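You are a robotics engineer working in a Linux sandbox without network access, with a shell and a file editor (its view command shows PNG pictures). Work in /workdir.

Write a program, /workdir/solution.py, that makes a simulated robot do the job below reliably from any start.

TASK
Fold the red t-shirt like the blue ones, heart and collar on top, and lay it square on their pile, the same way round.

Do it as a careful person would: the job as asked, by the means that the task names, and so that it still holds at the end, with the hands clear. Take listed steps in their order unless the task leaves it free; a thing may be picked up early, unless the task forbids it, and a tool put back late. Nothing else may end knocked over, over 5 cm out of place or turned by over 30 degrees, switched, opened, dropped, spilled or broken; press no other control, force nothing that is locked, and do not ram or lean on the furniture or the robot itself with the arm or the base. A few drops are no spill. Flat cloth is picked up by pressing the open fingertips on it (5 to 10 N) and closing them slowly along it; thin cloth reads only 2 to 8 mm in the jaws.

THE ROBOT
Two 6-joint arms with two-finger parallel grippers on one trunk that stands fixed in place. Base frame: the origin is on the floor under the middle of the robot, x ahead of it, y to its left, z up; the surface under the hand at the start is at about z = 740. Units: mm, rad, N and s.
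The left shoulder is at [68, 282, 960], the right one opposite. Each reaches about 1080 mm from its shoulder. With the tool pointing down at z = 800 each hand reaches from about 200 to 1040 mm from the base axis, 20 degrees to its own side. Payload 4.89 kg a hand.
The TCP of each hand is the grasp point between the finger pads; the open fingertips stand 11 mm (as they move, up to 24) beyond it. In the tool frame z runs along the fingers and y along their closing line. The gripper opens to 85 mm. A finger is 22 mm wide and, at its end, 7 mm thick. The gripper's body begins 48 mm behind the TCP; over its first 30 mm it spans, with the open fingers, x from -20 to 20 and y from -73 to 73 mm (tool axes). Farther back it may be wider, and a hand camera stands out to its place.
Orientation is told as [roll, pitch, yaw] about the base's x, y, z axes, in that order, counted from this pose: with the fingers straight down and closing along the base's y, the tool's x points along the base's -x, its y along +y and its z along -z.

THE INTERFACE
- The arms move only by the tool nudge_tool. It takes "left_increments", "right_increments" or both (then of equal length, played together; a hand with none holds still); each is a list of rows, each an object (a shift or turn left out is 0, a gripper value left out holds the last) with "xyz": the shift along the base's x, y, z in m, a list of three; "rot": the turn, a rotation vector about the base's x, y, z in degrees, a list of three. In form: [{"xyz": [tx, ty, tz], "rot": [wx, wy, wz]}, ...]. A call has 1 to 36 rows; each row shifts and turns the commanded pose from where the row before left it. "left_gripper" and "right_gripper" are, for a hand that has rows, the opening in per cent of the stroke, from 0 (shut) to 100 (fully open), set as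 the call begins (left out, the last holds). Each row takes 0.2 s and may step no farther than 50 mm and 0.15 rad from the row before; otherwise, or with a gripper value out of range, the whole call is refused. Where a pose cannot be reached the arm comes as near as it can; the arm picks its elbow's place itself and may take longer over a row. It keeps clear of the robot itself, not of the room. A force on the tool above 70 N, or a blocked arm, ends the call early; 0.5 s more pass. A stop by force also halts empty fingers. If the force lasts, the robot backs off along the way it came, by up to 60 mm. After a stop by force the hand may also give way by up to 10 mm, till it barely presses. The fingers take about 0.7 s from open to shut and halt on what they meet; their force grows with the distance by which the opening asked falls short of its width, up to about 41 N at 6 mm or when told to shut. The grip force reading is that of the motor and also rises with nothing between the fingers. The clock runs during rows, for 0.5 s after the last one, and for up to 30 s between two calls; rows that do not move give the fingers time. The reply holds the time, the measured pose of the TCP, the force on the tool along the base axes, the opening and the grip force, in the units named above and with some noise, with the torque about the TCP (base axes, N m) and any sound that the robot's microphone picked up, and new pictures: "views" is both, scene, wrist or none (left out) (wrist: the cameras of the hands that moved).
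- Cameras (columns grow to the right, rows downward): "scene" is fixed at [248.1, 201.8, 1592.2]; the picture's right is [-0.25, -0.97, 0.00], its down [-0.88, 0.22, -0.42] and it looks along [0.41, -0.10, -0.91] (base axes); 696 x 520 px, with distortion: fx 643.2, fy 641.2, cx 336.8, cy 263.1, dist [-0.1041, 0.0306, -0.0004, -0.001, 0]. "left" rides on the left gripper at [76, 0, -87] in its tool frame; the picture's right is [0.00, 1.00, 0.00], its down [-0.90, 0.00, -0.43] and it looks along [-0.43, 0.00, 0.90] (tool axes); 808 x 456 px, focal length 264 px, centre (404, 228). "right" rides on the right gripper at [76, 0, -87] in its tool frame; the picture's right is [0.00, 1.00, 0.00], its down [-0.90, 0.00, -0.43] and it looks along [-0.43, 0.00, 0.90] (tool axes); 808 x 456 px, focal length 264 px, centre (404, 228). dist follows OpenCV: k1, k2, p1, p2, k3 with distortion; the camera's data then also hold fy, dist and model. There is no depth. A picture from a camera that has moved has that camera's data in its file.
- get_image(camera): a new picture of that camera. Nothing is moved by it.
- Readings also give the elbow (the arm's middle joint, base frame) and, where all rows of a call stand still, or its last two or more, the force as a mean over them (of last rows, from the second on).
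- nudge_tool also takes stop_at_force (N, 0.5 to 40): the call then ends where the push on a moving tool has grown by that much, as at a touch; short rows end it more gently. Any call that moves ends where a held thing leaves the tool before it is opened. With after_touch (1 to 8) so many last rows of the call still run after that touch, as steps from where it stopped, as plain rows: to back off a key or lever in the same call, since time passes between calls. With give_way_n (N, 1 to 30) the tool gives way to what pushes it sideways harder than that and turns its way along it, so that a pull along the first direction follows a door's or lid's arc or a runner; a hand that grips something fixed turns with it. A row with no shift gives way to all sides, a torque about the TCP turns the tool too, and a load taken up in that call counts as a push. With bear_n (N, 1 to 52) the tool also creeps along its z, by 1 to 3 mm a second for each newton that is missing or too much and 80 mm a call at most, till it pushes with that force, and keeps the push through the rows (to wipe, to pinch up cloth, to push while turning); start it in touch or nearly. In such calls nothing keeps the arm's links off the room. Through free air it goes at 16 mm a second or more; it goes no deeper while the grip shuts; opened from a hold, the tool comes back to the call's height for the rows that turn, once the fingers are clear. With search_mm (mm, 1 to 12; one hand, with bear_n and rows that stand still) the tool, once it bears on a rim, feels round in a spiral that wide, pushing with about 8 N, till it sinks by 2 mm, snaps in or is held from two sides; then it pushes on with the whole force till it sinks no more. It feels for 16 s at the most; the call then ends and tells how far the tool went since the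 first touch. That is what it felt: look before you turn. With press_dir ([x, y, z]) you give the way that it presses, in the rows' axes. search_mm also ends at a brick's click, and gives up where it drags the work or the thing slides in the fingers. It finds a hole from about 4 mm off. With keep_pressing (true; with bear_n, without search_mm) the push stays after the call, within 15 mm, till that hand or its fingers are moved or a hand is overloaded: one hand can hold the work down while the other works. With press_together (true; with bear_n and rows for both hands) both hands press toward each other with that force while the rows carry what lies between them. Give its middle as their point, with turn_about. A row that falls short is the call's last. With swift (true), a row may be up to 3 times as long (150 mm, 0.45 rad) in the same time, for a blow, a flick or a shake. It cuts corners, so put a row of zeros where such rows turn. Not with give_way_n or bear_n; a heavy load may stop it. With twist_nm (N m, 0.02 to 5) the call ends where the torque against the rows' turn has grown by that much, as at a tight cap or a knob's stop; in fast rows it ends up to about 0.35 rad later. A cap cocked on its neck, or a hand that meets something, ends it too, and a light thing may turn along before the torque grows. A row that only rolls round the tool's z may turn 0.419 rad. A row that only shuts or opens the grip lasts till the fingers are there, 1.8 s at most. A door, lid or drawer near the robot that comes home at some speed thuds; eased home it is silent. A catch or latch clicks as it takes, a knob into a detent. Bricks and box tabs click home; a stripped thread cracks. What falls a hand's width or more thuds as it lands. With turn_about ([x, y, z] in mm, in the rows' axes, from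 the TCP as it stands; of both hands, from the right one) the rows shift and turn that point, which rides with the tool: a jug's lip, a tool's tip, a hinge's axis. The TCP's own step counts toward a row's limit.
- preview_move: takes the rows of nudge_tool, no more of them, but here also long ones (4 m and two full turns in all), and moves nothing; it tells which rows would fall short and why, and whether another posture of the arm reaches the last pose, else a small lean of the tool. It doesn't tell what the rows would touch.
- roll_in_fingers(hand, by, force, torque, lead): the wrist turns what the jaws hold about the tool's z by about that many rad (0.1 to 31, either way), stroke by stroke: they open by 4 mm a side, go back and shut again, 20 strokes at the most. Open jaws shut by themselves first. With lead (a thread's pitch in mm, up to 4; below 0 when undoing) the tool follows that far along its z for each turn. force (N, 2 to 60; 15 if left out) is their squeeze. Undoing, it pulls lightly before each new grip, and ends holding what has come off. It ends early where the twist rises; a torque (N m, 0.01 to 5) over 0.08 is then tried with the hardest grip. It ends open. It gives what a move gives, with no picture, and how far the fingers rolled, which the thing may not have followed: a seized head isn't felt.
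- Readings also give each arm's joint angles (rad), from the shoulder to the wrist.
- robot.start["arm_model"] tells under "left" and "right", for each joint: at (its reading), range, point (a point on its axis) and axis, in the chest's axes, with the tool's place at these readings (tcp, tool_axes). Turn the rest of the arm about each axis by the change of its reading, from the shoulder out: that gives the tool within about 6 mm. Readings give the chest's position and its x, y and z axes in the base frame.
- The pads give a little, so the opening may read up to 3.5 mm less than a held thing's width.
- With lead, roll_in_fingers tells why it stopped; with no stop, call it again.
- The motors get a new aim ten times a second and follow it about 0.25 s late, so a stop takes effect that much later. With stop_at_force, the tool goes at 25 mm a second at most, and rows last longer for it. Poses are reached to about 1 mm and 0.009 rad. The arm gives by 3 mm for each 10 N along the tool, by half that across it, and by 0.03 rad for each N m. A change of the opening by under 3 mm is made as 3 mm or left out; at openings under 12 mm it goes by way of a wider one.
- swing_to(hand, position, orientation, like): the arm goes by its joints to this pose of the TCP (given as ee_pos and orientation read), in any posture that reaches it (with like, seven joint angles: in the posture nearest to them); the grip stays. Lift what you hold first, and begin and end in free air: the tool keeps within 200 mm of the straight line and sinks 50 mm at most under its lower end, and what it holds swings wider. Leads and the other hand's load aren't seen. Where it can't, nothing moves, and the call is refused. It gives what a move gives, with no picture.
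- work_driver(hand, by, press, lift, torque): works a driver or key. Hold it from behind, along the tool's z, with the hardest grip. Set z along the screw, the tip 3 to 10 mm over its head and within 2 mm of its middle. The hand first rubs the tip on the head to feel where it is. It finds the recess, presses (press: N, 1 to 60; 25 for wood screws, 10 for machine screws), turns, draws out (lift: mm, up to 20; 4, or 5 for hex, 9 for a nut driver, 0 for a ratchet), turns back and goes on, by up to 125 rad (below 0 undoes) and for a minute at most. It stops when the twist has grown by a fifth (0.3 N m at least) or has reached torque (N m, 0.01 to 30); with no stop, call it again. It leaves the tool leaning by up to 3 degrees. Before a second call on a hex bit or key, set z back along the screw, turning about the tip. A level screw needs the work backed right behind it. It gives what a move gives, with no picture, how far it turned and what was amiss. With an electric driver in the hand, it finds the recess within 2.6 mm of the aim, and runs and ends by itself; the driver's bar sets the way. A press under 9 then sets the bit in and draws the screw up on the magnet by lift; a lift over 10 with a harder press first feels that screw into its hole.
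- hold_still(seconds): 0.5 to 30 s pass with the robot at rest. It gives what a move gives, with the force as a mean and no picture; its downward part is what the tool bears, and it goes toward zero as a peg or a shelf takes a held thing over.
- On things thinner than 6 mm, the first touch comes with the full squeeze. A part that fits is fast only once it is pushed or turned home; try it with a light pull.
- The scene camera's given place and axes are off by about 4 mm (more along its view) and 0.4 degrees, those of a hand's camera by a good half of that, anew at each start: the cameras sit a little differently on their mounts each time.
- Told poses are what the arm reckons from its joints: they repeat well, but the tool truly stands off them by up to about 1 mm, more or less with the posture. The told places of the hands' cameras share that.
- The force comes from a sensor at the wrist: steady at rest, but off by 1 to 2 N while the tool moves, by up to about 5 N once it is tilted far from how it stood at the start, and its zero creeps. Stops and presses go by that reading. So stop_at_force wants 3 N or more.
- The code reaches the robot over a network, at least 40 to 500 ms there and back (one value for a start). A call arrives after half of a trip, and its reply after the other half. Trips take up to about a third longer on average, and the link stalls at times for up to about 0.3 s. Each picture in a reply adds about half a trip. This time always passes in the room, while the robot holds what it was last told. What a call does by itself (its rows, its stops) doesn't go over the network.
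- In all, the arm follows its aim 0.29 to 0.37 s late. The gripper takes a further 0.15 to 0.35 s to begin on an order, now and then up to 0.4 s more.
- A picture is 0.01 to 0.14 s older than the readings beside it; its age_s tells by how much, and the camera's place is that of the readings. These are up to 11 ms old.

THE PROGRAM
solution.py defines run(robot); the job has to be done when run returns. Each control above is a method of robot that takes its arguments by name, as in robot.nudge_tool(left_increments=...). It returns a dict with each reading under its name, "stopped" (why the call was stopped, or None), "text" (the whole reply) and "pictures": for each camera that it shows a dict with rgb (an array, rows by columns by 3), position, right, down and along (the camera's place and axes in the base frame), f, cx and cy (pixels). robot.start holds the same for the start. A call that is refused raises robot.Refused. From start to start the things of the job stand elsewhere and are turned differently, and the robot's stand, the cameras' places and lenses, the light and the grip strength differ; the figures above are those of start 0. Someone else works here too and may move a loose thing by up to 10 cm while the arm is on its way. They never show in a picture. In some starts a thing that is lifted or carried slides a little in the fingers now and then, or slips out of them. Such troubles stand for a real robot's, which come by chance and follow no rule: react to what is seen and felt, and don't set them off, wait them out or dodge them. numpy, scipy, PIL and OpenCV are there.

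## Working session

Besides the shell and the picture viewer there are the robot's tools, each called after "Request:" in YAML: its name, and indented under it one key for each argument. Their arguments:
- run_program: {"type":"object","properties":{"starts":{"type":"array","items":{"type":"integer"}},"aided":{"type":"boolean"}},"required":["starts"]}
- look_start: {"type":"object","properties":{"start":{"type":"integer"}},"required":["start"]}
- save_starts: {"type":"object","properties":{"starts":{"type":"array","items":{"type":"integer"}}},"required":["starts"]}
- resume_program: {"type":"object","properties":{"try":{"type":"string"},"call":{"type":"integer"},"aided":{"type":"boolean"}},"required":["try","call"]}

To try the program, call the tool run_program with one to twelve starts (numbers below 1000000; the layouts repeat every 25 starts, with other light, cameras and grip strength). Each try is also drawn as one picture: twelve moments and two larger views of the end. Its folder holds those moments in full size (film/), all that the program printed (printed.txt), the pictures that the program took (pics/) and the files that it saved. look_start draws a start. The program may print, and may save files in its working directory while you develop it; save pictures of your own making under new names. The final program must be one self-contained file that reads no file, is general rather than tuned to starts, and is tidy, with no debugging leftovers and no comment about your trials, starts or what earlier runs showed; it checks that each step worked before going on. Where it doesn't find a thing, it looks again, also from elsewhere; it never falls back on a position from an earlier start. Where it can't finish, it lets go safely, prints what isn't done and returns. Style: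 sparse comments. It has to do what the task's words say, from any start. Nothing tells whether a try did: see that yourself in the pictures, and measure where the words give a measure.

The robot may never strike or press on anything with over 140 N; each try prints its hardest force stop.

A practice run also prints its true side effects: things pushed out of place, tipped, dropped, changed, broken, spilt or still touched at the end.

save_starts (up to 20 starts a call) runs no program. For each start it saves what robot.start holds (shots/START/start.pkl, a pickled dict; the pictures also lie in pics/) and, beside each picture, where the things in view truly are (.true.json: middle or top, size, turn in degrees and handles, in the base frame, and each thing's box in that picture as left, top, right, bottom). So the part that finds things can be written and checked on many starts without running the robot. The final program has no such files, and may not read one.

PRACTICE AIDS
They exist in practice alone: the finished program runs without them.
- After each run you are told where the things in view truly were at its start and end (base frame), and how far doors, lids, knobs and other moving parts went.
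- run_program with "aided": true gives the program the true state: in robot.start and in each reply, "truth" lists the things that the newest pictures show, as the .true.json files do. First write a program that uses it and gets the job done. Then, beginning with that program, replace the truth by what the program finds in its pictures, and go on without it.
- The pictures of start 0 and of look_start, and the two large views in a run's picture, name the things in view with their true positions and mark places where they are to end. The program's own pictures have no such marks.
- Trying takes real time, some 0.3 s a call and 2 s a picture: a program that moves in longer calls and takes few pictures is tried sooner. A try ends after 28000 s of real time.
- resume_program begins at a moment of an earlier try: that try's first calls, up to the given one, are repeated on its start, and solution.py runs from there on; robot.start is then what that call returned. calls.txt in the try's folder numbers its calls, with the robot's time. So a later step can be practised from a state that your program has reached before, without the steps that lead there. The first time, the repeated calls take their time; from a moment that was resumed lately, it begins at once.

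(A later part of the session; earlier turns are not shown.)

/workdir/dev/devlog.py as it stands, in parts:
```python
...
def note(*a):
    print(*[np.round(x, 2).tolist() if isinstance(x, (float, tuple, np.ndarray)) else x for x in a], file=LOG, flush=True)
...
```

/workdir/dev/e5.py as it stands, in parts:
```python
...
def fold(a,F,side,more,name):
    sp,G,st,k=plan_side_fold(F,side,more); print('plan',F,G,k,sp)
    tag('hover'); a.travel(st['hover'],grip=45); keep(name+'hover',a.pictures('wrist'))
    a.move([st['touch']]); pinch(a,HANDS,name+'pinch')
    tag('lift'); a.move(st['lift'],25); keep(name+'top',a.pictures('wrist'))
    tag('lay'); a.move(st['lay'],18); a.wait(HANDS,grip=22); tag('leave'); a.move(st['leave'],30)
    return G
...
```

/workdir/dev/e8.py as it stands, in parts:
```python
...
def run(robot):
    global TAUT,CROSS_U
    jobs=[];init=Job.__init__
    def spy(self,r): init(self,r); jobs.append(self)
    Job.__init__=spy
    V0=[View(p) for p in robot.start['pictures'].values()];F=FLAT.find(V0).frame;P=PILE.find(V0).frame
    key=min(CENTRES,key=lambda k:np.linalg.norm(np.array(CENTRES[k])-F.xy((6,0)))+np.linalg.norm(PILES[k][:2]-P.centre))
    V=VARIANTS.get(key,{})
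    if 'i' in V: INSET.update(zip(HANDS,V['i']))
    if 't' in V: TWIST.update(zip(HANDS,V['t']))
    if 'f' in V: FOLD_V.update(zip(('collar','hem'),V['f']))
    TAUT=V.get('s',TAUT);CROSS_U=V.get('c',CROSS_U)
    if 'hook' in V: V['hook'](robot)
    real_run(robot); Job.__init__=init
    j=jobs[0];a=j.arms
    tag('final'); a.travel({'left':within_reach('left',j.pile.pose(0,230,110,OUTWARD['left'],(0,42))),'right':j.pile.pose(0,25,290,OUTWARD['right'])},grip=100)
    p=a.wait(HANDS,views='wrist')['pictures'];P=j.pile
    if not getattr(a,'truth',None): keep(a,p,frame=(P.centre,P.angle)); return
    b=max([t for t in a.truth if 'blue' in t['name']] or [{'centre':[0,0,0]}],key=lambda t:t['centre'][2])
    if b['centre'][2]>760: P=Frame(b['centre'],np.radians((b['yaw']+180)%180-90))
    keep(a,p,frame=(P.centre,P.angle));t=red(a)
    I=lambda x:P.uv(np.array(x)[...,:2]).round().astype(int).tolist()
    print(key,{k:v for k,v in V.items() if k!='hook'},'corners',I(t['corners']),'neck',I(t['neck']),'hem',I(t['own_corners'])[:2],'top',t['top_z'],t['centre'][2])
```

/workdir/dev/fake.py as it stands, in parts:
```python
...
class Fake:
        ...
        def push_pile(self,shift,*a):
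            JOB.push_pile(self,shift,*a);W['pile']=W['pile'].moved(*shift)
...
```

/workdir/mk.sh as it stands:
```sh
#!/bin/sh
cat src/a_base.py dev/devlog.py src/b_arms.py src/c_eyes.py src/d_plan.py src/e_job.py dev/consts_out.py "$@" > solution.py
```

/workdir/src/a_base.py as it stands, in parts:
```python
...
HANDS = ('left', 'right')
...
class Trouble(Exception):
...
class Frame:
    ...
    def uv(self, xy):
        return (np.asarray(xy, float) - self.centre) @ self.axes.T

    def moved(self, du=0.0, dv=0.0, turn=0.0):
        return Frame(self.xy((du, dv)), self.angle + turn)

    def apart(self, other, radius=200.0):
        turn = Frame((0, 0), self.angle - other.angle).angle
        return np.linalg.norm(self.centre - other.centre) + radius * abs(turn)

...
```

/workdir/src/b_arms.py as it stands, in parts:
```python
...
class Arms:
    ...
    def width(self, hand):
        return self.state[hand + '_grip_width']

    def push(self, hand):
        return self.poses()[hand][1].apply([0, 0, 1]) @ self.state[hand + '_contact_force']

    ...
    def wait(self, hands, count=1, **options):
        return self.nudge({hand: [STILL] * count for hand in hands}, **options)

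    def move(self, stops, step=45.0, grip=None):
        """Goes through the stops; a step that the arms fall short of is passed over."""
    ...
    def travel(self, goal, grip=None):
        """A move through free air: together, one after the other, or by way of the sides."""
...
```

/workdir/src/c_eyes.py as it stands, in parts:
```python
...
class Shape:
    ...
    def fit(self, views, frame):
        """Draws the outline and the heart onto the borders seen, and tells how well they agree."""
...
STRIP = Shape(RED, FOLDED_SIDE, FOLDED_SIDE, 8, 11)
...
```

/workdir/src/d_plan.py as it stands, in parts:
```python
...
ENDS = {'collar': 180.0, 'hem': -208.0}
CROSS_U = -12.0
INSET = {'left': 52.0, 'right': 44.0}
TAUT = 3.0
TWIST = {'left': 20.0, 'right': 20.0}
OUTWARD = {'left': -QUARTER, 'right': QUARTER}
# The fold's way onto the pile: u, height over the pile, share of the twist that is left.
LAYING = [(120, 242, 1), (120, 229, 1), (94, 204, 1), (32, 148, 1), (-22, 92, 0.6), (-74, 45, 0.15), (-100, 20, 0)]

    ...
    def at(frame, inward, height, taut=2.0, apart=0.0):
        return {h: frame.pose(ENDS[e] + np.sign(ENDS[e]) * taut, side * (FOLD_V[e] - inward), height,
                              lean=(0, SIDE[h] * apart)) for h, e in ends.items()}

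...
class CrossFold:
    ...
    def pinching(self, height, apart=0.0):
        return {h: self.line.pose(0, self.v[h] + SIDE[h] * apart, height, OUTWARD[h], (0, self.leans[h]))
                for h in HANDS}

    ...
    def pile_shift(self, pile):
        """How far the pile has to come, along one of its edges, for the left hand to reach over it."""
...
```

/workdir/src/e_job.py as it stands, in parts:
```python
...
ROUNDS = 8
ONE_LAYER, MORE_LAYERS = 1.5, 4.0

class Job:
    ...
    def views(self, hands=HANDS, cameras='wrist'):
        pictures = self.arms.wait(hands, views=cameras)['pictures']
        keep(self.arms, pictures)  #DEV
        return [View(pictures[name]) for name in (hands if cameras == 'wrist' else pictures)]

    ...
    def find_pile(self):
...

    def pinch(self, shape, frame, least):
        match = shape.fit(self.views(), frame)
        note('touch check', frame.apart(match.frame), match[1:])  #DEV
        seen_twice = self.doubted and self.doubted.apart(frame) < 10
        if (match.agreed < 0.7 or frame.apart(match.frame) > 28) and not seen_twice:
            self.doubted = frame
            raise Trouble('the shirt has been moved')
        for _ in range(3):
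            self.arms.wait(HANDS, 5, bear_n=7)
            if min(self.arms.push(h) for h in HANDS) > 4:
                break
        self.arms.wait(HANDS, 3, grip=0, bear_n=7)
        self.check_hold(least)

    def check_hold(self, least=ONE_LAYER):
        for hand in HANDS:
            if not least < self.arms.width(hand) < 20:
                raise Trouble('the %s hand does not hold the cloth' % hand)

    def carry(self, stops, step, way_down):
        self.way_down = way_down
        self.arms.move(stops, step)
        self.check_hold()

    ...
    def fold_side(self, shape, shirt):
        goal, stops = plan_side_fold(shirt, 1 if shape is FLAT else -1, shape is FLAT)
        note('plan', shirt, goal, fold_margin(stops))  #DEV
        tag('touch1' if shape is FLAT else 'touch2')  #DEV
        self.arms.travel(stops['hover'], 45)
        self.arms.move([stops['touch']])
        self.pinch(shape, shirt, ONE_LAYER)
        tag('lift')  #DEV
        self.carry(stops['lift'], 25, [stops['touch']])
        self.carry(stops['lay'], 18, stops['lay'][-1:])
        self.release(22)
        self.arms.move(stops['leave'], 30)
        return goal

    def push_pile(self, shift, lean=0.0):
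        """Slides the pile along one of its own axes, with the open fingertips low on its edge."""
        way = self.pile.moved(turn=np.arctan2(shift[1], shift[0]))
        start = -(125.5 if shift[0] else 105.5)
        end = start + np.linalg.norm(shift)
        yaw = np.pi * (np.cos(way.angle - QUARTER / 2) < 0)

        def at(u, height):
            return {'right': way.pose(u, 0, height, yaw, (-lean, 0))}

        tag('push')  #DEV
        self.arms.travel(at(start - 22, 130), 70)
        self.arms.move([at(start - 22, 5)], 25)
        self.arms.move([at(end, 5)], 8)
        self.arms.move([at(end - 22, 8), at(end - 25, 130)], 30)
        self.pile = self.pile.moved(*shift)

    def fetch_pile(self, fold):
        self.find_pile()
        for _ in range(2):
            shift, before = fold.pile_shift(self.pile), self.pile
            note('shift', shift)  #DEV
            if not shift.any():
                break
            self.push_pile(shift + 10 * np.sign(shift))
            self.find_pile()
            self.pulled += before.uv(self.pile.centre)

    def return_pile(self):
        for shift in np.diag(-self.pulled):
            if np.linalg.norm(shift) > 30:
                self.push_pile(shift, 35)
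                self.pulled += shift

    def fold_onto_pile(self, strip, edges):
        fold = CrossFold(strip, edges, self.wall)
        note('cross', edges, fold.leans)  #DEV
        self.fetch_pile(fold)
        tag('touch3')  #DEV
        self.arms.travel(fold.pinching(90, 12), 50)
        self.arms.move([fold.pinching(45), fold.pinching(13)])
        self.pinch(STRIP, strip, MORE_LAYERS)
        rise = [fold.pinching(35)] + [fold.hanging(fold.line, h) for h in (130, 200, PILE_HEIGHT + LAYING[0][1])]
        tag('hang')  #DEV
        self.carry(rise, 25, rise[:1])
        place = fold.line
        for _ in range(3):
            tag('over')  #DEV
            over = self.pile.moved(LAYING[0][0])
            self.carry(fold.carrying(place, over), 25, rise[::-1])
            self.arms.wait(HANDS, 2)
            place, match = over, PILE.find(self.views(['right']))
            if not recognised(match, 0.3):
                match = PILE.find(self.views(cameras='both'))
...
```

View /workdir/view/a.jpg

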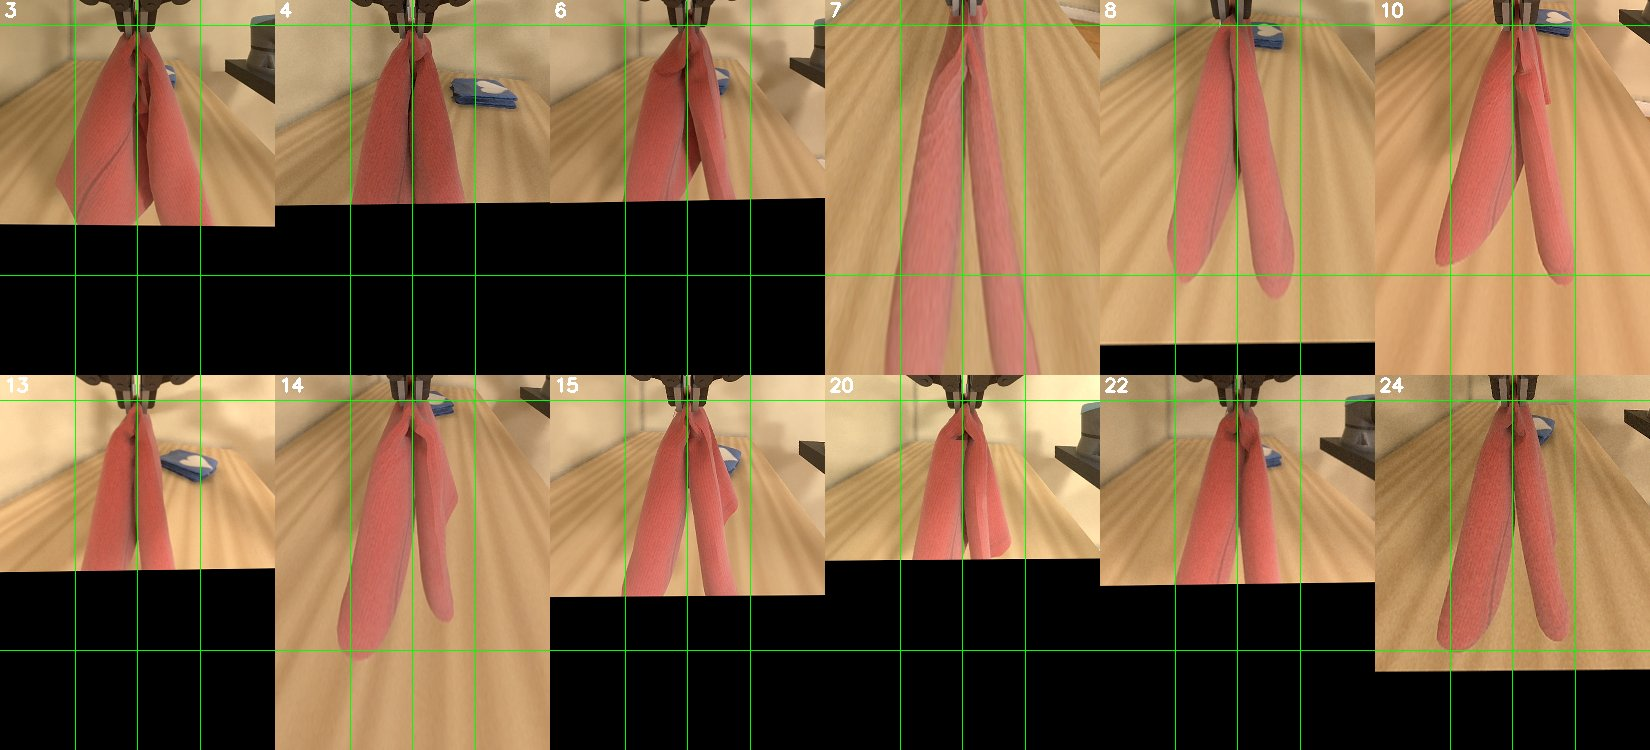

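```bash
cd /workdir && cp -r src dev/src_011 && python - <<'E'
p='src/d_plan.py'; s=open(p).read()
s=s.replace("CROSS_U = -12.0","CROSS_U = -10.0").replace("INSET = {'left': 52.0, 'right': 44.0}","INSET = {'left': 45.0, 'right': 43.0}").replace("TWIST = {'left': 20.0, 'right': 20.0}","TWIST = {'left': 16.0, 'right': 16.0}")
s=s.replace("LAYING = [(120, 242, 1), (120, 229, 1), (94, 204, 1), (32, 148, 1), (-22, 92, 0.6), (-74, 45, 0.15), (-100, 20, 0)]",
"LAYING = [(155, 232, 1), (155, 208, 1), (120, 186, 1), (48, 138, 1), (-16, 88, 0.6), (-74, 45, 0.15), (-100, 20, 0)]\nGATHER = 62")
open(p,'w').write(s)
p='src/e_job.py'; s=open(p).read()
s=s.replace("ONE_LAYER, MORE_LAYERS = 1.5, 4.0","ONE_LAYER, TWO_LAYERS = 1.5, 5.0")
a=s.index("    def pinch("); b=s.index("    def check_hold")
s=s[:a]+'''    def check_place(self, shape, frame):
        match = shape.fit(self.views(), frame)
        note('touch check', frame.apart(match.frame), match[1:])  #DEV
        seen_twice = self.doubted and self.doubted.apart(frame) < 10
        if (match.agreed < 0.7 or frame.apart(match.frame) > 28) and not seen_twice:
            self.doubted = frame
            raise Trouble('the shirt has been moved')

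    def pinch(self, touch, force, least):
        """Presses the open fingertips on the cloth and shuts them; a hand that gets too little tries again."""
        hands = HANDS
        for wider in (70, 80, None):
            for _ in range(3):
                self.arms.wait(hands, 5, bear_n=force)
                if min(self.arms.push(h) for h in hands) > force - 3:
                    break
            self.arms.wait(hands, 3, grip=0, bear_n=force)
            hands = [h for h in hands if self.arms.width(h) < least]
            if not hands or not wider:
                break
            self.arms.wait(hands, grip=18)
            self.arms.move([{h: (touch[h][0] + (0, 0, 20), touch[h][1]) for h in hands}])
            self.arms.wait(hands, grip=wider)
            self.arms.move([{h: touch[h] for h in hands}])
        self.check_hold()

'''+s[b:]
s=s.replace('''    def check_hold(self, least=ONE_LAYER):''','''    def check_hold(self):''').replace("if not least < self.arms.width(hand) < 20:","if not ONE_LAYER < self.arms.width(hand) < 20:")
s=s.replace("        self.pinch(shape, shirt, ONE_LAYER)\n","        self.check_place(shape, shirt)\n        self.pinch(stops['touch'], 7, ONE_LAYER)\n")
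s=s.replace("        self.pinch(STRIP, strip, MORE_LAYERS)\n","        self.check_place(STRIP, strip)\n        self.pinch(fold.pinching(13), 8.5, TWO_LAYERS)\n")
s=s.replace("self.arms.travel(fold.pinching(90, 12), 50)","self.arms.travel(fold.pinching(90, 12), GATHER)")
s=s.replace("        self.carry(rise, 25, rise[:1])\n","        self.carry(rise[:1], 25, rise[:1]); self.carry(rise[1:2], 25, rise[:1])  #DEV\n        self.carry(rise[2:], 25, rise[:1])  #DEV\n        #KEEP self.carry(rise, 25, rise[:1])\n")
s=s.replace('''        self.arms.move([at(start - 22, 5)], 25)
        self.arms.move([at(end, 5)], 8)
        self.arms.move([at(end - 22, 8), at(end - 25, 130)], 30)
        self.pile = self.pile.moved(*shift)
''','''        self.arms.move([at(start - 22, 1)], 25)
        self.arms.move([at(end, 1)], 8)
        self.pile, self.pulled = self.pile.moved(*shift), self.pulled + shift
        self.arms.move([at(end - 22, 3), at(end - 25, 130)], 30)
''')
s=s.replace('''            shift, before = fold.pile_shift(self.pile), self.pile
''','''            shift = fold.pile_shift(self.pile)
''').replace('''            self.find_pile()
            self.pulled += before.uv(self.pile.centre)
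''','''            self.find_pile()
''').replace('''                self.push_pile(shift, 35)
                self.pulled += shift
''','''                self.push_pile(shift, 20)
''')
open(p,'w').write(s)
p='dev/e8.py'; s=open(p).read()
s=s.replace("global TAUT,CROSS_U","global TAUT,CROSS_U,GATHER").replace("    if 'hook'","    GATHER=V.get('g',GATHER)\n    if 'u' in V: LAYING[:4]=[(u+k*(V['u']-LAYING[0][0]),h,t) for (u,h,t),k in zip(LAYING,(1,1,.9,.5))]\n    if 'hook'")
open(p,'w').write(s)
E
cat > dev/v12.py <<'E'
VARIANTS={0:{},5:{},12:dict(g=72),17:dict(g=72),3:{},16:dict(g=72),18:dict(u=170),10:dict(u=170,g=72),2:dict(u=138),22:dict(u=138,g=72),11:{},13:{}}
E
./mk.sh dev/e8.py dev/v12.py && python dev/fake.py
```

```text
0 (659, 139) at 0.9 deg (472, -299) at 0.0 deg {} wall -163 lay q6 98 cam (65, 'touch3') T 74 cpu 1  {left: (23.5), right: (16.0)} 
1 (740, 206) at 27.4 deg (694, -353) at -8.0 deg {'lift': (-10, 33, 189)} wall -190 over q6 -95 cam (87, 'touch3') T 87 cpu 1  {left: (13.5), right: (6.0)} shift [-10.0, 0.0] 
2 (590, 157) at 10.2 deg (579, -353) at 27.0 deg {} wall -131 lay q6 -131 cam (65, 'touch3') T 75 cpu 1  {left: (23.5), right: (16.0)} 
3 (618, -9) at -1.0 deg (557, -456) at -9.0 deg {} wall -154 over q6 -105 cam (65, 'touch3') T 75 cpu 1  {left: (23.5), right: (16.0)} 
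4 (641, 19) at 23.8 deg (553, -452) at 17.0 deg {} wall -116 lay q6 -134 cam (65, 'touch3') T 75 cpu 1  {left: (23.5), right: (16.0)} 
5 (671, 67) at -3.0 deg (574, -333) at -1.0 deg {} wall -162 over q6 -99 cam (65, 'touch3') T 73 cpu 1  {left: (23.5), right: (16.0)} 
6 (682, 101) at 7.0 deg (658, -320) at -13.0 deg {} wall -187 over q6 87 cam (65, 'touch3') T 73 cpu 1  {left: (23.5), right: (16.0)} 
7 (691, 112) at 8.3 deg (684, -352) at 22.0 deg {} wall -139 lay q6 -122 cam (65, 'touch3') T 73 cpu 1  {left: (23.5), right: (16.0)} 
8 (634, 94) at 21.0 deg (688, -343) at 12.0 deg {} wall -149 lay q6 -110 cam (65, 'touch3') T 74 cpu 1  {left: (23.5), right: (16.0)} 
9 (660, 64) at 4.1 deg (679, -471) at 25.0 deg {} wall -114 lay q6 -139 cam (65, 'touch3') T 75 cpu 1  {left: (23.5), right: (16.0)} 
10 (644, 22) at 8.1 deg (540, -465) at -10.0 deg {} wall -152 lay q6 -106 cam (65, 'touch3') T 75 cpu 1  {left: (23.5), right: (16.0)} 
11 (667, 63) at 2.4 deg (645, -564) at 18.0 deg {} wall -170 push q6 -142 cam (65, 'touch3') T 97 cpu 1  {left: (23.5), right: (16.0)} shift [0.0, 50.0] 
12 (635, 94) at 11.2 deg (507, -355) at -3.0 deg {} wall -159 lay q6 -101 cam (65, 'touch3') T 74 cpu 1  {left: (23.5), right: (16.0)} 
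13 (679, 66) at 19.2 deg (718, -439) at -28.0 deg {} wall -164 push q6 -92 cam (61, 'push') T 104 cpu 2  {left: (23.5), right: (16.0)} shift [-120.0, 0.0] 
14 (661, 120) at 11.1 deg (681, -330) at 30.0 deg {} wall -143 lay q6 -129 cam (65, 'touch3') T 73 cpu 1  {left: (23.5), right: (16.0)} 
15 (585, -21) at 9.7 deg (562, -406) at -23.0 deg {} wall -189 over q6 87 cam (65, 'touch3') T 74 cpu 1  {left: (23.5), right: (16.0)} 
16 (621, -27) at 4.4 deg (577, -437) at -5.0 deg {} wall -151 over q6 -106 cam (65, 'touch3') T 73 cpu 1  {left: (23.5), right: (16.0)} 
17 (694, 116) at 3.6 deg (593, -377) at 0.0 deg {} wall -152 lay q6 -104 cam (65, 'touch3') T 74 cpu 1  {left: (23.5), right: (16.0)} 
18 (591, 114) at 7.7 deg (490, -332) at 5.0 deg {} wall -150 lay q6 -106 cam (65, 'touch3') T 74 cpu 1  {left: (23.5), right: (16.0)} 
19 (691, 115) at 2.9 deg (655, -389) at 33.0 deg {} wall -132 lay q6 -140 cam (65, 'touch3') T 73 cpu 1  {left: (23.5), right: (16.0)} 
20 (582, -12) at 7.9 deg (659, -402) at 33.0 deg {} wall -129 lay q6 -142 cam (65, 'touch3') T 73 cpu 1  {left: (23.5), right: (16.0)} 
21 (678, 75) at 14.4 deg (627, -393) at 19.0 deg {} wall -132 lay q6 -125 cam (65, 'touch3') T 74 cpu 1  {left: (23.5), right: (16.0)} 
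22 (652, -37) at -4.5 deg (556, -442) at 16.0 deg {} wall -119 lay q6 -131 cam (65, 'touch3') T 72 cpu 1  {left: (23.5), right: (16.0)} 
23 (669, 81) at -1.1 deg (678, -422) at 34.0 deg {} wall -126 lay q6 -144 cam (65, 'touch3') T 74 cpu 1  {left: (23.5), right: (16.0)} 
24 (658, 39) at 6.3 deg (706, -418) at -24.0 deg {} wall -159 lay q6 87 cam (61, 'push') T 101 cpu 1  {left: (23.5), right: (16.0)} shift [-90.0, 0.0] 
```

```bash
cd /workdir && ls && wc -l solution.py src/*.py && cat dev/v12.py && cat dev/e8.py
```

```text
dev
mk.sh
pics
runs
shots
solution.py
src
start0
view
  830 solution.py
  142 src/a_base.py
   73 src/b_arms.py
  206 src/c_eyes.py
  117 src/d_plan.py
  242 src/e_job.py
 1610 total
VARIANTS={0:{},5:{},12:dict(g=72),17:dict(g=72),3:{},16:dict(g=72),18:dict(u=170),10:dict(u=170,g=72),2:dict(u=138),22:dict(u=138,g=72),11:{},13:{}}

real_run=run
def red(a): return [t for t in a.truth if t['name'].startswith('red t')][0]
def run(robot):
    global TAUT,CROSS_U,GATHER
    jobs=[];init=Job.__init__
    def spy(self,r): init(self,r); jobs.append(self)
    Job.__init__=spy
    V0=[View(p) for p in robot.start['pictures'].values()];F=FLAT.find(V0).frame;P=PILE.find(V0).frame
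    key=min(CENTRES,key=lambda k:np.linalg.norm(np.array(CENTRES[k])-F.xy((6,0)))+np.linalg.norm(PILES[k][:2]-P.centre))
    V=VARIANTS.get(key,{})
    if 'i' in V: INSET.update(zip(HANDS,V['i']))
    if 't' in V: TWIST.update(zip(HANDS,V['t']))
    if 'f' in V: FOLD_V.update(zip(('collar','hem'),V['f']))
    TAUT=V.get('s',TAUT);CROSS_U=V.get('c',CROSS_U)
    GATHER=V.get('g',GATHER)
    if 'u' in V: LAYING[:4]=[(u+k*(V['u']-LAYING[0][0]),h,t) for (u,h,t),k in zip(LAYING,(1,1,.9,.5))]
    if 'hook' in V: V['hook'](robot)
    real_run(robot); Job.__init__=init
    j=jobs[0];a=j.arms
    tag('final'); a.travel({'left':within_reach('left',j.pile.pose(0,230,110,OUTWARD['left'],(0,42))),'right':j.pile.pose(0,25,290,OUTWARD['right'])},grip=100)
    p=a.wait(HANDS,views='wrist')['pictures'];P=j.pile
    if not getattr(a,'truth',None): keep(a,p,frame=(P.centre,P.angle)); return
    b=max([t for t in a.truth if 'blue' in t['name']] or [{'centre':[0,0,0]}],key=lambda t:t['centre'][2])
    if b['centre'][2]>760: P=Frame(b['centre'],np.radians((b['yaw']+180)%180-90))
    keep(a,p,frame=(P.centre,P.angle));t=red(a)
    I=lambda x:P.uv(np.array(x)[...,:2]).round().astype(int).tolist()
    print(key,{k:v for k,v in V.items() if k!='hook'},'corners',I(t['corners']),'neck',I(t['neck']),'hem',I(t['own_corners'])[:2],'top',t['top_z'],t['centre'][2])
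```

```bash
cd /workdir && cat src/a_base.py src/b_arms.py src/d_plan.py
```

```text
"""Folds the red t-shirt and lays it on the pile of blue ones.

Each fold is made by pinching up the fold line with both hands, so that the flap hangs,
and laying the shirt down over it. The last fold is laid straight onto the pile.
Places on a shirt are (u, v): u toward the collar, v to the left, in mm.
"""
from collections import namedtuple
from contextlib import suppress
from itertools import chain

import cv2
import numpy as np
from scipy.spatial import cKDTree
from scipy.spatial.transform import Rotation as Rot

HANDS = ('left', 'right')
SIDE = {'left': 1, 'right': -1}
TABLE = 740.0
TIP = 24.0
QUARTER = np.pi / 2


class Trouble(Exception):
    pass


class Frame:
    """A place and a direction on the table."""

    def __init__(self, centre, angle):
        self.centre = np.array(centre[:2], float)
        self.angle = float((angle + np.pi) % (2 * np.pi) - np.pi)
        c, s = np.cos(angle), np.sin(angle)
        self.axes = np.array([[c, s], [-s, c]])

    def __str__(self):
        return '(%.0f, %.0f) at %.1f deg' % (*self.centre, np.degrees(self.angle))

    def xy(self, uv):
        return self.centre + np.asarray(uv, float) @ self.axes

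    def uv(self, xy):
        return (np.asarray(xy, float) - self.centre) @ self.axes.T

    def moved(self, du=0.0, dv=0.0, turn=0.0):
        return Frame(self.xy((du, dv)), self.angle + turn)

    def apart(self, other, radius=200.0):
        turn = Frame((0, 0), self.angle - other.angle).angle
        return np.linalg.norm(self.centre - other.centre) + radius * abs(turn)

    def pose(self, u, v, height, yaw=0.0, lean=(0.0, 0.0)):
        """Fingertip place and tool turn; the hand's body leans toward +u, +v by lean (deg)."""
        tilt = Rot.from_euler('xy', [-lean[1], lean[0]], degrees=True)
        turn = Rot.from_euler('z', self.angle) * tilt * Rot.from_euler('z', yaw)
        return np.append(self.xy((u, v)), TABLE + height), turn


BASE = Frame((0, 0), 0)


# ---------------------------------------------------------------- arm geometry

UPPER_ARM, FOREARM = 425.0, 392.0
STRETCH = (215.0, 810.0)
LINK_RADII = np.array([100.0, 100.0, 62.0, 60.0, 57.0, 45.0])


def skeleton(hand, pose):
    """Distance from shoulder to wrist, and the points along the arm's links."""
    tip, turn = pose
    side = SIDE[hand]
    shoulder = np.array([60.0, 420.0 * side, 960.0])
    back = turn.apply([0.0, 0.0, 1.0])
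    flange = tip + (242.0 + TIP) * back
    dx, dy, _ = flange - shoulder
    heading = np.arctan2(dy, dx) + side * np.arcsin(min(1.0, 134.0 / np.hypot(dx, dy)))
    ahead = np.array([np.cos(heading), np.sin(heading), 0.0])
    across = np.array([-ahead[1], ahead[0], 0.0])
    offset = np.cross(across, back)
    wrist = flange - 99.7 * offset / np.linalg.norm(offset)
    out, up = (wrist - shoulder) @ ahead, wrist[2] - shoulder[2]
    stretch = np.hypot(out, up)
    cosine = (UPPER_ARM ** 2 + stretch ** 2 - FOREARM ** 2) / (2 * UPPER_ARM * stretch)
    rise = np.arctan2(up, out) + np.arccos(np.clip(cosine, -1, 1))
    elbow = shoulder + UPPER_ARM * (np.cos(rise) * ahead + [0, 0, np.sin(rise)])
    inward = -side * across
    return stretch, np.array([shoulder + 138 * inward, elbow + 138 * inward, elbow + 7 * inward,
                              wrist - 127 * inward, wrist, flange, tip + 100 * back])


def spare_reach(hand, pose):
    stretch = skeleton(hand, pose)[0]
    return min(stretch - STRETCH[0], STRETCH[1] - stretch)


def arm_gap(poses):
    share = np.linspace(0, 1, 11)[:, None, None]
    left, right = (skeleton(hand, poses[hand])[1] for hand in HANDS)
    left, right = (p[:-1] + share * np.diff(p, axis=0) for p in (left, right))
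    gaps = np.linalg.norm(left[:, :, None, None] - right[None, None], axis=-1).min(axis=(0, 2))
    return (gaps - LINK_RADII[:, None] - LINK_RADII).min()


def margin(stop):
    """How far (mm) a pair of poses is from being out of reach or from the arms meeting."""
    return min(arm_gap(stop), *(spare_reach(hand, stop[hand]) for hand in HANDS))


def between(start, end, step=45.0, turn_step=0.13):
    """Evenly spaced stops from start (left out) to end."""
    shifts = {h: end[h][0] - start[h][0] for h in end}
    turns = {h: (end[h][1] * start[h][1].inv()).as_rotvec() for h in end}
    count = max(max(np.linalg.norm(shifts[h]) / step, np.linalg.norm(turns[h]) / turn_step) for h in end)
    count = max(1, int(np.ceil(count - 1e-6)))
    return [{h: (start[h][0] + shifts[h] * k / count, Rot.from_rotvec(turns[h] * k / count) * start[h][1])
             for h in end} for k in range(1, count + 1)]


def route(start, stops, step=45.0):
    steps = []
    for stop in stops:
        steps += between(steps[-1] if steps else start, stop, step)
    return steps


def distance(first, second):
    return max(np.linalg.norm(first[h][0] - second[h][0]) for h in second)


def within_reach(hand, pose):
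    """The pose, leant toward the arm's shoulder as far as it takes to reach it."""
    tip, turn = pose
    toward = np.array([60.0, 420.0 * SIDE[hand]]) - tip[:2]
    axis = np.array([-toward[1], toward[0], 0.0]) / np.linalg.norm(toward)
    for lean in np.radians(np.arange(0, 61, 2.5)):
        leant = (tip, Rot.from_rotvec(axis * lean) * turn)
        if skeleton(hand, leant)[0] <= STRETCH[1]:
            break
    return leant


# ---------------------------------------------------------------- motion

STILL = {'xyz': [0.0, 0.0, 0.0]}


class Arms:
    def __init__(self, robot):
        self.robot = robot
        self.state = dict(robot.start)

    def poses(self):
        poses = {}
        for hand in HANDS:
            turn = Rot.from_euler('xyz', self.state[hand + '_orientation'])
            poses[hand] = (np.array(self.state[hand + '_ee_pos']) - turn.apply([0, 0, TIP]), turn)
        return poses

    def width(self, hand):
        return self.state[hand + '_grip_width']

    def push(self, hand):
        return self.poses()[hand][1].apply([0, 0, 1]) @ self.state[hand + '_contact_force']

    def nudge(self, rows, grip=None, **options):
        options.update({hand + '_increments': rows[hand] for hand in rows})
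        if grip is not None:
            options.update({hand + '_gripper': grip for hand in rows})
        reply = self.robot.nudge_tool(**options)
        self.state.update(reply)
        log(self, reply)  #DEV
        return reply

    def wait(self, hands, count=1, **options):
        return self.nudge({hand: [STILL] * count for hand in hands}, **options)

    def move(self, stops, step=45.0, grip=None):
        """Goes through the stops; a step that the arms fall short of is passed over."""
        for _ in range(12):
            now = self.poses()
            steps = route(now, stops, step)
            steps, stops = steps[:36], steps[36:]
            rows = {hand: [] for hand in steps[0]}
            for before, after in zip([now] + steps, steps):
                for hand in rows:
                    (p0, r0), (p1, r1) = before[hand], after[hand]
                    shift = p1 - p0 + r1.apply([0, 0, TIP]) - r0.apply([0, 0, TIP])
                    rows[hand].append({'xyz': (shift / 1000).tolist(),
                                       'rot': np.degrees((r1 * r0.inv()).as_rotvec()).tolist()})
            reply = self.nudge(rows, grip)
            grip = None
            if reply['stopped']:
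                raise Trouble(reply['stopped'])
            misses = [distance(self.poses(), s) for s in steps]
            if misses[-1] > 10:
                stops = steps[int(np.argmin(misses)) + 2:] + stops
            if not stops:
                return misses[-1]
        raise Trouble('the arms cannot follow their way')

    def travel(self, goal, grip=None):
        """A move through free air: together, one after the other, or by way of the sides."""
        now = self.poses()
        goal = {**now, **goal}
        aside = {h: (np.array([540.0, 300.0 * SIDE[h], TABLE + 240]), goal[h][1]) for h in HANDS}
        ways = [[goal]]
        ways += [[{**now, h: goal[h]}, goal] for h in HANDS]
        ways += [[{**now, h: aside[h]}, {**goal, h: aside[h]}, goal] for h in HANDS]
        enough = min(0.0, arm_gap(now), arm_gap(goal)) - 1
        way = max(ways, key=lambda w: min(enough, *(arm_gap(s) for s in route(now, w))))
        steps = [{h: within_reach(h, s[h]) for h in HANDS} for s in route(now, way, 44.0)[:-1]]
        return self.move(steps + [goal], 46.0, grip)


# ---------------------------------------------------------------- planning

FOLD_V = {'collar': 84.0, 'hem': 86.0}
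ENDS = {'collar': 180.0, 'hem': -208.0}
CROSS_U = -10.0
INSET = {'left': 45.0, 'right': 43.0}
TAUT = 3.0
TWIST = {'left': 16.0, 'right': 16.0}
OUTWARD = {'left': -QUARTER, 'right': QUARTER}
# The fold's way onto the pile: u, height over the pile, share of the twist that is left.
LAYING = [(155, 232, 1), (155, 208, 1), (120, 186, 1), (48, 138, 1), (-16, 88, 0.6), (-74, 45, 0.15), (-100, 20, 0)]
GATHER = 62


def side_fold_stops(shirt, goal, far, side):
    """The stops for folding one side under, so that the shirt ends in the frame goal."""
    ends = {h: 'collar' if h == far else 'hem' for h in HANDS}

    def at(frame, inward, height, taut=2.0, apart=0.0):
        return {h: frame.pose(ENDS[e] + np.sign(ENDS[e]) * taut, side * (FOLD_V[e] - inward), height,
                              lean=(0, SIDE[h] * apart)) for h, e in ends.items()}

    top = (185, 178) if side > 0 else (165, 165)
    return {'hover': at(shirt, 0, 100, 0, 12), 'touch': at(shirt, 0, 7, 0),
            'lift': [at(shirt, 18, 35), at(goal, top[0] - 42, top[1] - 18, apart=12), at(goal, *top, apart=12)],
            'lay': [at(goal, top[0] - 40, top[1] - 27, apart=10), at(goal, 62, 72, apart=4), at(goal, 25, 33),
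                    at(goal, 0, 13)],
            'leave': [at(goal, -6, 45), at(goal, -8, 100, apart=12)]}


def fold_margin(stops):
    keys = [stops['hover'], stops['touch'], *stops['lift'][1:], stops['lay'][-1], *stops['leave']]
    return min(margin(stop) for stop in keys)


def plan_side_fold(shirt, side, other_to_come):
    """Picks each hand's end of the shirt, and how far to draw and turn it to keep it within reach."""
    pivot = np.array([ENDS['hem'], side * FOLD_V['hem']])
    best = None
    options = [(s, t, h) for s in range(0, 261, 20) for t in range(0, 25, 4) for h in HANDS]
    for shift, turn, far in sorted(options, key=lambda o: o[0] + 6 * o[1] + 60 * (o[2] == 'right')):
        if shift + turn and not other_to_come:
            continue
        turned = Frame((0, 0), shirt.angle + side * np.radians(turn))
        place = shirt.xy(pivot + (0, side * shift))
        place[0] = max(place[0], shirt.xy(pivot)[0])
        goal = Frame(place - turned.xy(pivot), turned.angle)
        stops = side_fold_stops(shirt, goal, far, side)
        spare = fold_margin(stops)
        if other_to_come and (best is None or spare > best[0]):
            spare = min(spare, max(fold_margin(side_fold_stops(goal, goal, h, -side)) for h in HANDS) - 6)
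        if best is None or spare > best[0] + 1:
            best = (spare, goal, stops)
        if spare >= 0:
            break
    return best[1:]


class CrossFold:
    """How the two hands hold the strip across its middle.

    Turning the hands outward after the pinch keeps the hanging flaps from opening.
    """

    def __init__(self, strip, edges, wall):
        self.line = strip.moved(CROSS_U, (edges['left'] + edges['right']) / 2)
        self.v = {h: SIDE[h] * ((edges['left'] - edges['right']) / 2 - INSET[h]) for h in HANDS}
        self.wall = wall
        for right in np.arange(TWIST['right'], -21, -2.5):
            for left in np.arange(max(right, 0), 36, 2.5):
                self.leans = {'left': left, 'right': right}
                if min(margin(self.pinching(height)) for height in (0, 60)) >= 0:
                    return
        raise Trouble('the middle of the shirt is out of reach')

    def pinching(self, height, apart=0.0):
        return {h: self.line.pose(0, self.v[h] + SIDE[h] * apart, height, OUTWARD[h], (0, self.leans[h]))
                for h in HANDS}

    def hanging(self, frame, height, twist=1.0):
        """The hands lean as near to the twist as their reach, each other and the wall allow."""
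        stop = {}
        for hand, sideways in (('right', np.arange(-35, 31, 2.5)), ('left', np.arange(0, 66, 2.5))):
            wanted = self.leans[hand] + SIDE[hand] * TWIST[hand] * twist
            leans = [(back, side) for back in range(-65, 1, 5) for side in sideways
                     if np.prod(np.cos(np.radians([back, side]))) > (0.4 if height > 150 else 0.55)]
            most = -np.inf
            for lean in sorted(leans, key=lambda lean: 3 * abs(lean[1] - wanted) - lean[0]):
                pose = frame.pose(0, self.v[hand] + SIDE[hand] * TAUT, height, OUTWARD[hand], lean)
                spare = spare_reach(hand, pose)
                if spare > most:
                    spare = min(spare, arm_gap({**stop, hand: pose}) if hand == 'left'
                                else skeleton(hand, pose)[1][2:, 1].min() - self.wall)
                if spare > most:
                    most, stop[hand] = spare, pose
                if spare >= 0:
                    break
        return stop

    def carrying(self, start, end):
        shares = np.linspace(0, 1, int(start.apart(end) // 90) + 2)[1:]
        turn = Frame((0, 0), end.angle - start.angle).angle
        return [self.hanging(Frame(start.centre + k * (end.centre - start.centre), start.angle + k * turn),
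                             PILE_HEIGHT + LAYING[0][1]) for k in shares]

    def laying(self, pile, way):
        return [self.hanging(pile.moved(u), PILE_HEIGHT + height, twist) for u, height, twist in way]

    def pile_shift(self, pile):
        """How far the pile has to come, along one of its edges, for the left hand to reach over it."""
        for length in range(0, 201, 10):
            for shift in ((-length, 0), (0, length)):
                if margin(self.laying(pile.moved(*shift), LAYING[:1])[0]) >= 0:
                    return np.array(shift, float)
        raise Trouble('the pile is out of reach')
```

```bash
cd /workdir && cat src/e_job.py
```

```text
# ---------------------------------------------------------------- the job

LOOKOUTS = [{'left': (600, 320), 'right': (600, -300)}, {'left': (760, 200), 'right': (760, -200)},
            {'left': (480, 180), 'right': (480, -180)}]
ROUNDS = 8
ONE_LAYER, TWO_LAYERS = 1.5, 5.0


class Job:
    def __init__(self, robot):
        self.arms = Arms(robot)
        self.first_views = [View(picture) for picture in robot.start['pictures'].values()]
        self.undone = 'the shirt is not folded and not on the pile'
        self.pile = self.wall = self.doubted = None
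        self.pulled = np.zeros(2)
        self.way_down = []

    def views(self, hands=HANDS, cameras='wrist'):
        pictures = self.arms.wait(hands, views=cameras)['pictures']
        keep(self.arms, pictures)  #DEV
        return [View(pictures[name]) for name in (hands if cameras == 'wrist' else pictures)]

    def look_around(self):
        for lookout in LOOKOUTS:
            tag('around')  #DEV
            self.arms.travel({h: within_reach(h, BASE.pose(*lookout[h], 320)) for h in HANDS})
            yield self.views(cameras='both')

    def find_shirt(self, guess):
        for elsewhere in chain([None], self.look_around()):
            if elsewhere:
                guess = shirt_state(elsewhere)[1]
            over = Frame(np.clip(guess.centre, (480, -150), (800, 280)), np.clip(guess.angle, -0.7, 0.7))
            tag('shirt')  #DEV
            self.arms.travel({h: within_reach(h, over.pose(0, 115 * SIDE[h], 260, OUTWARD[h])) for h in HANDS}, 45)
            views = self.views()
            shape, frame = shirt_state(views)
            if shape:
                return shape, frame, views
        raise Trouble('the shirt was not found lying smooth on the table')

    def sight_pile(self, views):
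        for views in chain([views], self.look_around()):
            match = PILE.find(views)
            note('sight', match.frame, match[1:])  #DEV
            if recognised(match, 0.15):
                return match.frame
        raise Trouble('the pile was not found')

    def view_pile(self):
        self.arms.travel({'left': BASE.pose(560, 260, 240, OUTWARD['left']),
                          'right': within_reach('right', self.pile.pose(0, 25, 290, OUTWARD['right']))})
        return self.views(['right'])

    def find_pile(self):
        for _ in range(3):
            tag('pile')  #DEV
            views = self.view_pile()
            match = PILE.find(views)
            note('pile', match.frame, match[1:])  #DEV
            if recognised(match):
                self.pile = match.frame
                return
            self.pile = self.sight_pile(views)

    def check_place(self, shape, frame):
        match = shape.fit(self.views(), frame)
        note('touch check', frame.apart(match.frame), match[1:])  #DEV
        seen_twice = self.doubted and self.doubted.apart(frame) < 10
        if (match.agreed < 0.7 or frame.apart(match.frame) > 28) and not seen_twice:
            self.doubted = frame
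            raise Trouble('the shirt has been moved')

    def pinch(self, touch, force, least):
        """Presses the open fingertips on the cloth and shuts them; a hand that gets too little tries again."""
        hands = HANDS
        for wider in (70, 80, None):
            for _ in range(3):
                self.arms.wait(hands, 5, bear_n=force)
                if min(self.arms.push(h) for h in hands) > force - 3:
                    break
            self.arms.wait(hands, 3, grip=0, bear_n=force)
            hands = [h for h in hands if self.arms.width(h) < least]
            if not hands or not wider:
                break
            self.arms.wait(hands, grip=18)
            self.arms.move([{h: (touch[h][0] + (0, 0, 20), touch[h][1]) for h in hands}])
            self.arms.wait(hands, grip=wider)
            self.arms.move([{h: touch[h] for h in hands}])
        self.check_hold()

    def check_hold(self):
        for hand in HANDS:
            if not ONE_LAYER < self.arms.width(hand) < 20:
                raise Trouble('the %s hand does not hold the cloth' % hand)

    def carry(self, stops, step, way_down):
        self.way_down = way_down
        self.arms.move(stops, step)
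        self.check_hold()

    def release(self, grip):
        self.arms.wait(HANDS, grip=grip)
        self.way_down = []

    def let_go(self):
        """Puts down what the hands hold, opens them and lifts them clear."""
        tag('letgo')  #DEV
        with suppress(Trouble):
            if self.way_down:
                self.arms.move(self.way_down, 20)
        self.release(45)
        with suppress(Trouble):
            self.arms.move([{h: (np.append(tip[:2], max(tip[2], TABLE + 150)), turn)
                             for h, (tip, turn) in self.arms.poses().items()}], 30)

    def fold_side(self, shape, shirt):
        goal, stops = plan_side_fold(shirt, 1 if shape is FLAT else -1, shape is FLAT)
        note('plan', shirt, goal, fold_margin(stops))  #DEV
        tag('touch1' if shape is FLAT else 'touch2')  #DEV
        self.arms.travel(stops['hover'], 45)
        self.arms.move([stops['touch']])
        self.check_place(shape, shirt)
        self.pinch(stops['touch'], 7, ONE_LAYER)
        tag('lift')  #DEV
        self.carry(stops['lift'], 25, [stops['touch']])
        self.carry(stops['lay'], 18, stops['lay'][-1:])
        self.release(22)
        self.arms.move(stops['leave'], 30)
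        return goal

    def push_pile(self, shift, lean=0.0):
        """Slides the pile along one of its own axes, with the open fingertips low on its edge."""
        way = self.pile.moved(turn=np.arctan2(shift[1], shift[0]))
        start = -(125.5 if shift[0] else 105.5)
        end = start + np.linalg.norm(shift)
        yaw = np.pi * (np.cos(way.angle - QUARTER / 2) < 0)

        def at(u, height):
            return {'right': way.pose(u, 0, height, yaw, (-lean, 0))}

        tag('push')  #DEV
        self.arms.travel(at(start - 22, 130), 70)
        self.arms.move([at(start - 22, 1)], 25)
        self.arms.move([at(end, 1)], 8)
        self.pile, self.pulled = self.pile.moved(*shift), self.pulled + shift
        self.arms.move([at(end - 22, 3), at(end - 25, 130)], 30)

    def fetch_pile(self, fold):
        self.find_pile()
        for _ in range(2):
            shift = fold.pile_shift(self.pile)
            note('shift', shift)  #DEV
            if not shift.any():
                break
            self.push_pile(shift + 10 * np.sign(shift))
            self.find_pile()

    def return_pile(self):
        for shift in np.diag(-self.pulled):
            if np.linalg.norm(shift) > 30:
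                self.push_pile(shift, 20)

    def fold_onto_pile(self, strip, edges):
        fold = CrossFold(strip, edges, self.wall)
        note('cross', edges, fold.leans)  #DEV
        self.fetch_pile(fold)
        tag('touch3')  #DEV
        self.arms.travel(fold.pinching(90, 12), GATHER)
        self.arms.move([fold.pinching(45), fold.pinching(13)])
        self.check_place(STRIP, strip)
        self.pinch(fold.pinching(13), 8.5, TWO_LAYERS)
        rise = [fold.pinching(35)] + [fold.hanging(fold.line, h) for h in (130, 200, PILE_HEIGHT + LAYING[0][1])]
        tag('hang')  #DEV
        self.carry(rise[:1], 25, rise[:1]); self.carry(rise[1:2], 25, rise[:1])  #DEV
        self.carry(rise[2:], 25, rise[:1])  #DEV
        #KEEP self.carry(rise, 25, rise[:1])
        place = fold.line
        for _ in range(3):
            tag('over')  #DEV
            over = self.pile.moved(LAYING[0][0])
            self.carry(fold.carrying(place, over), 25, rise[::-1])
            self.arms.wait(HANDS, 2)
            place, match = over, PILE.find(self.views(['right']))
            if not recognised(match, 0.3):
                match = PILE.find(self.views(cameras='both'))
            note('pile check', self.pile.apart(match.frame), match[1:])  #DEV
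            if not recognised(match, 0.3) or self.pile.apart(match.frame) < 15:
                break
            self.pile = match.frame
        tag('lay')  #DEV
        lay = fold.laying(self.pile, LAYING[1:])
        self.carry(lay, 18, lay[-1:])
        self.release(28)
        out = {h: (tip + turn.apply([0, 0, 30]) + np.append(-8 * self.pile.axes[0], 8), turn)
               for h, (tip, turn) in self.arms.poses().items()}
        clear = {h: (tip + np.append(40 * self.pile.axes[1] * (h == 'left'), 80), turn)
                 for h, (tip, turn) in out.items()}
        self.arms.move([out, clear], 30)

    def check_packet(self, within):
        tag('end')  #DEV
        views = self.view_pile()
        match = PACKET.fit(views, self.pile)
        note('packet', self.pile.uv(match.frame.centre), np.degrees(match.frame.angle - self.pile.angle), match[1:])  #DEV
        if not recognised(match) or match.spill > STRAY or self.pile.apart(match.frame, 110) > within:
            raise Trouble('the last look does not show it so')

    def work(self):
        self.pile = self.sight_pile(self.first_views)
        self.wall = self.pile.centre[1] - 190
        shirt = FLAT.find(self.first_views).frame
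        for _ in range(ROUNDS):
            shape, shirt, views = self.find_shirt(shirt)
            try:
                if shape is STRIP:
                    self.fold_onto_pile(shirt, strip_edges(views, shirt))
                    break
                shirt = self.fold_side(shape, shirt)
            except Trouble as trouble:
                print('Starting this fold again:', trouble)
                self.let_go()
        else:
            raise Trouble('the folds did not come out right')
        self.undone = 'the shirt may not lie neat and square on the pile'
        self.check_packet(25)
        if np.abs(self.pulled).max() > 30:
            self.undone = 'the pile may not be back in its place with the shirt square on it'
            self.return_pile()
            self.check_packet(45)


def run(robot):
    job = Job(robot)
    try:
        job.work()
        print('The shirt is folded and lies on the pile.')
    except (Trouble, robot.Refused) as trouble:
        print('Not done: %s (%s).' % (job.undone, trouble))
        with suppress(Trouble, robot.Refused):
            job.let_go()
            job.return_pile()
```

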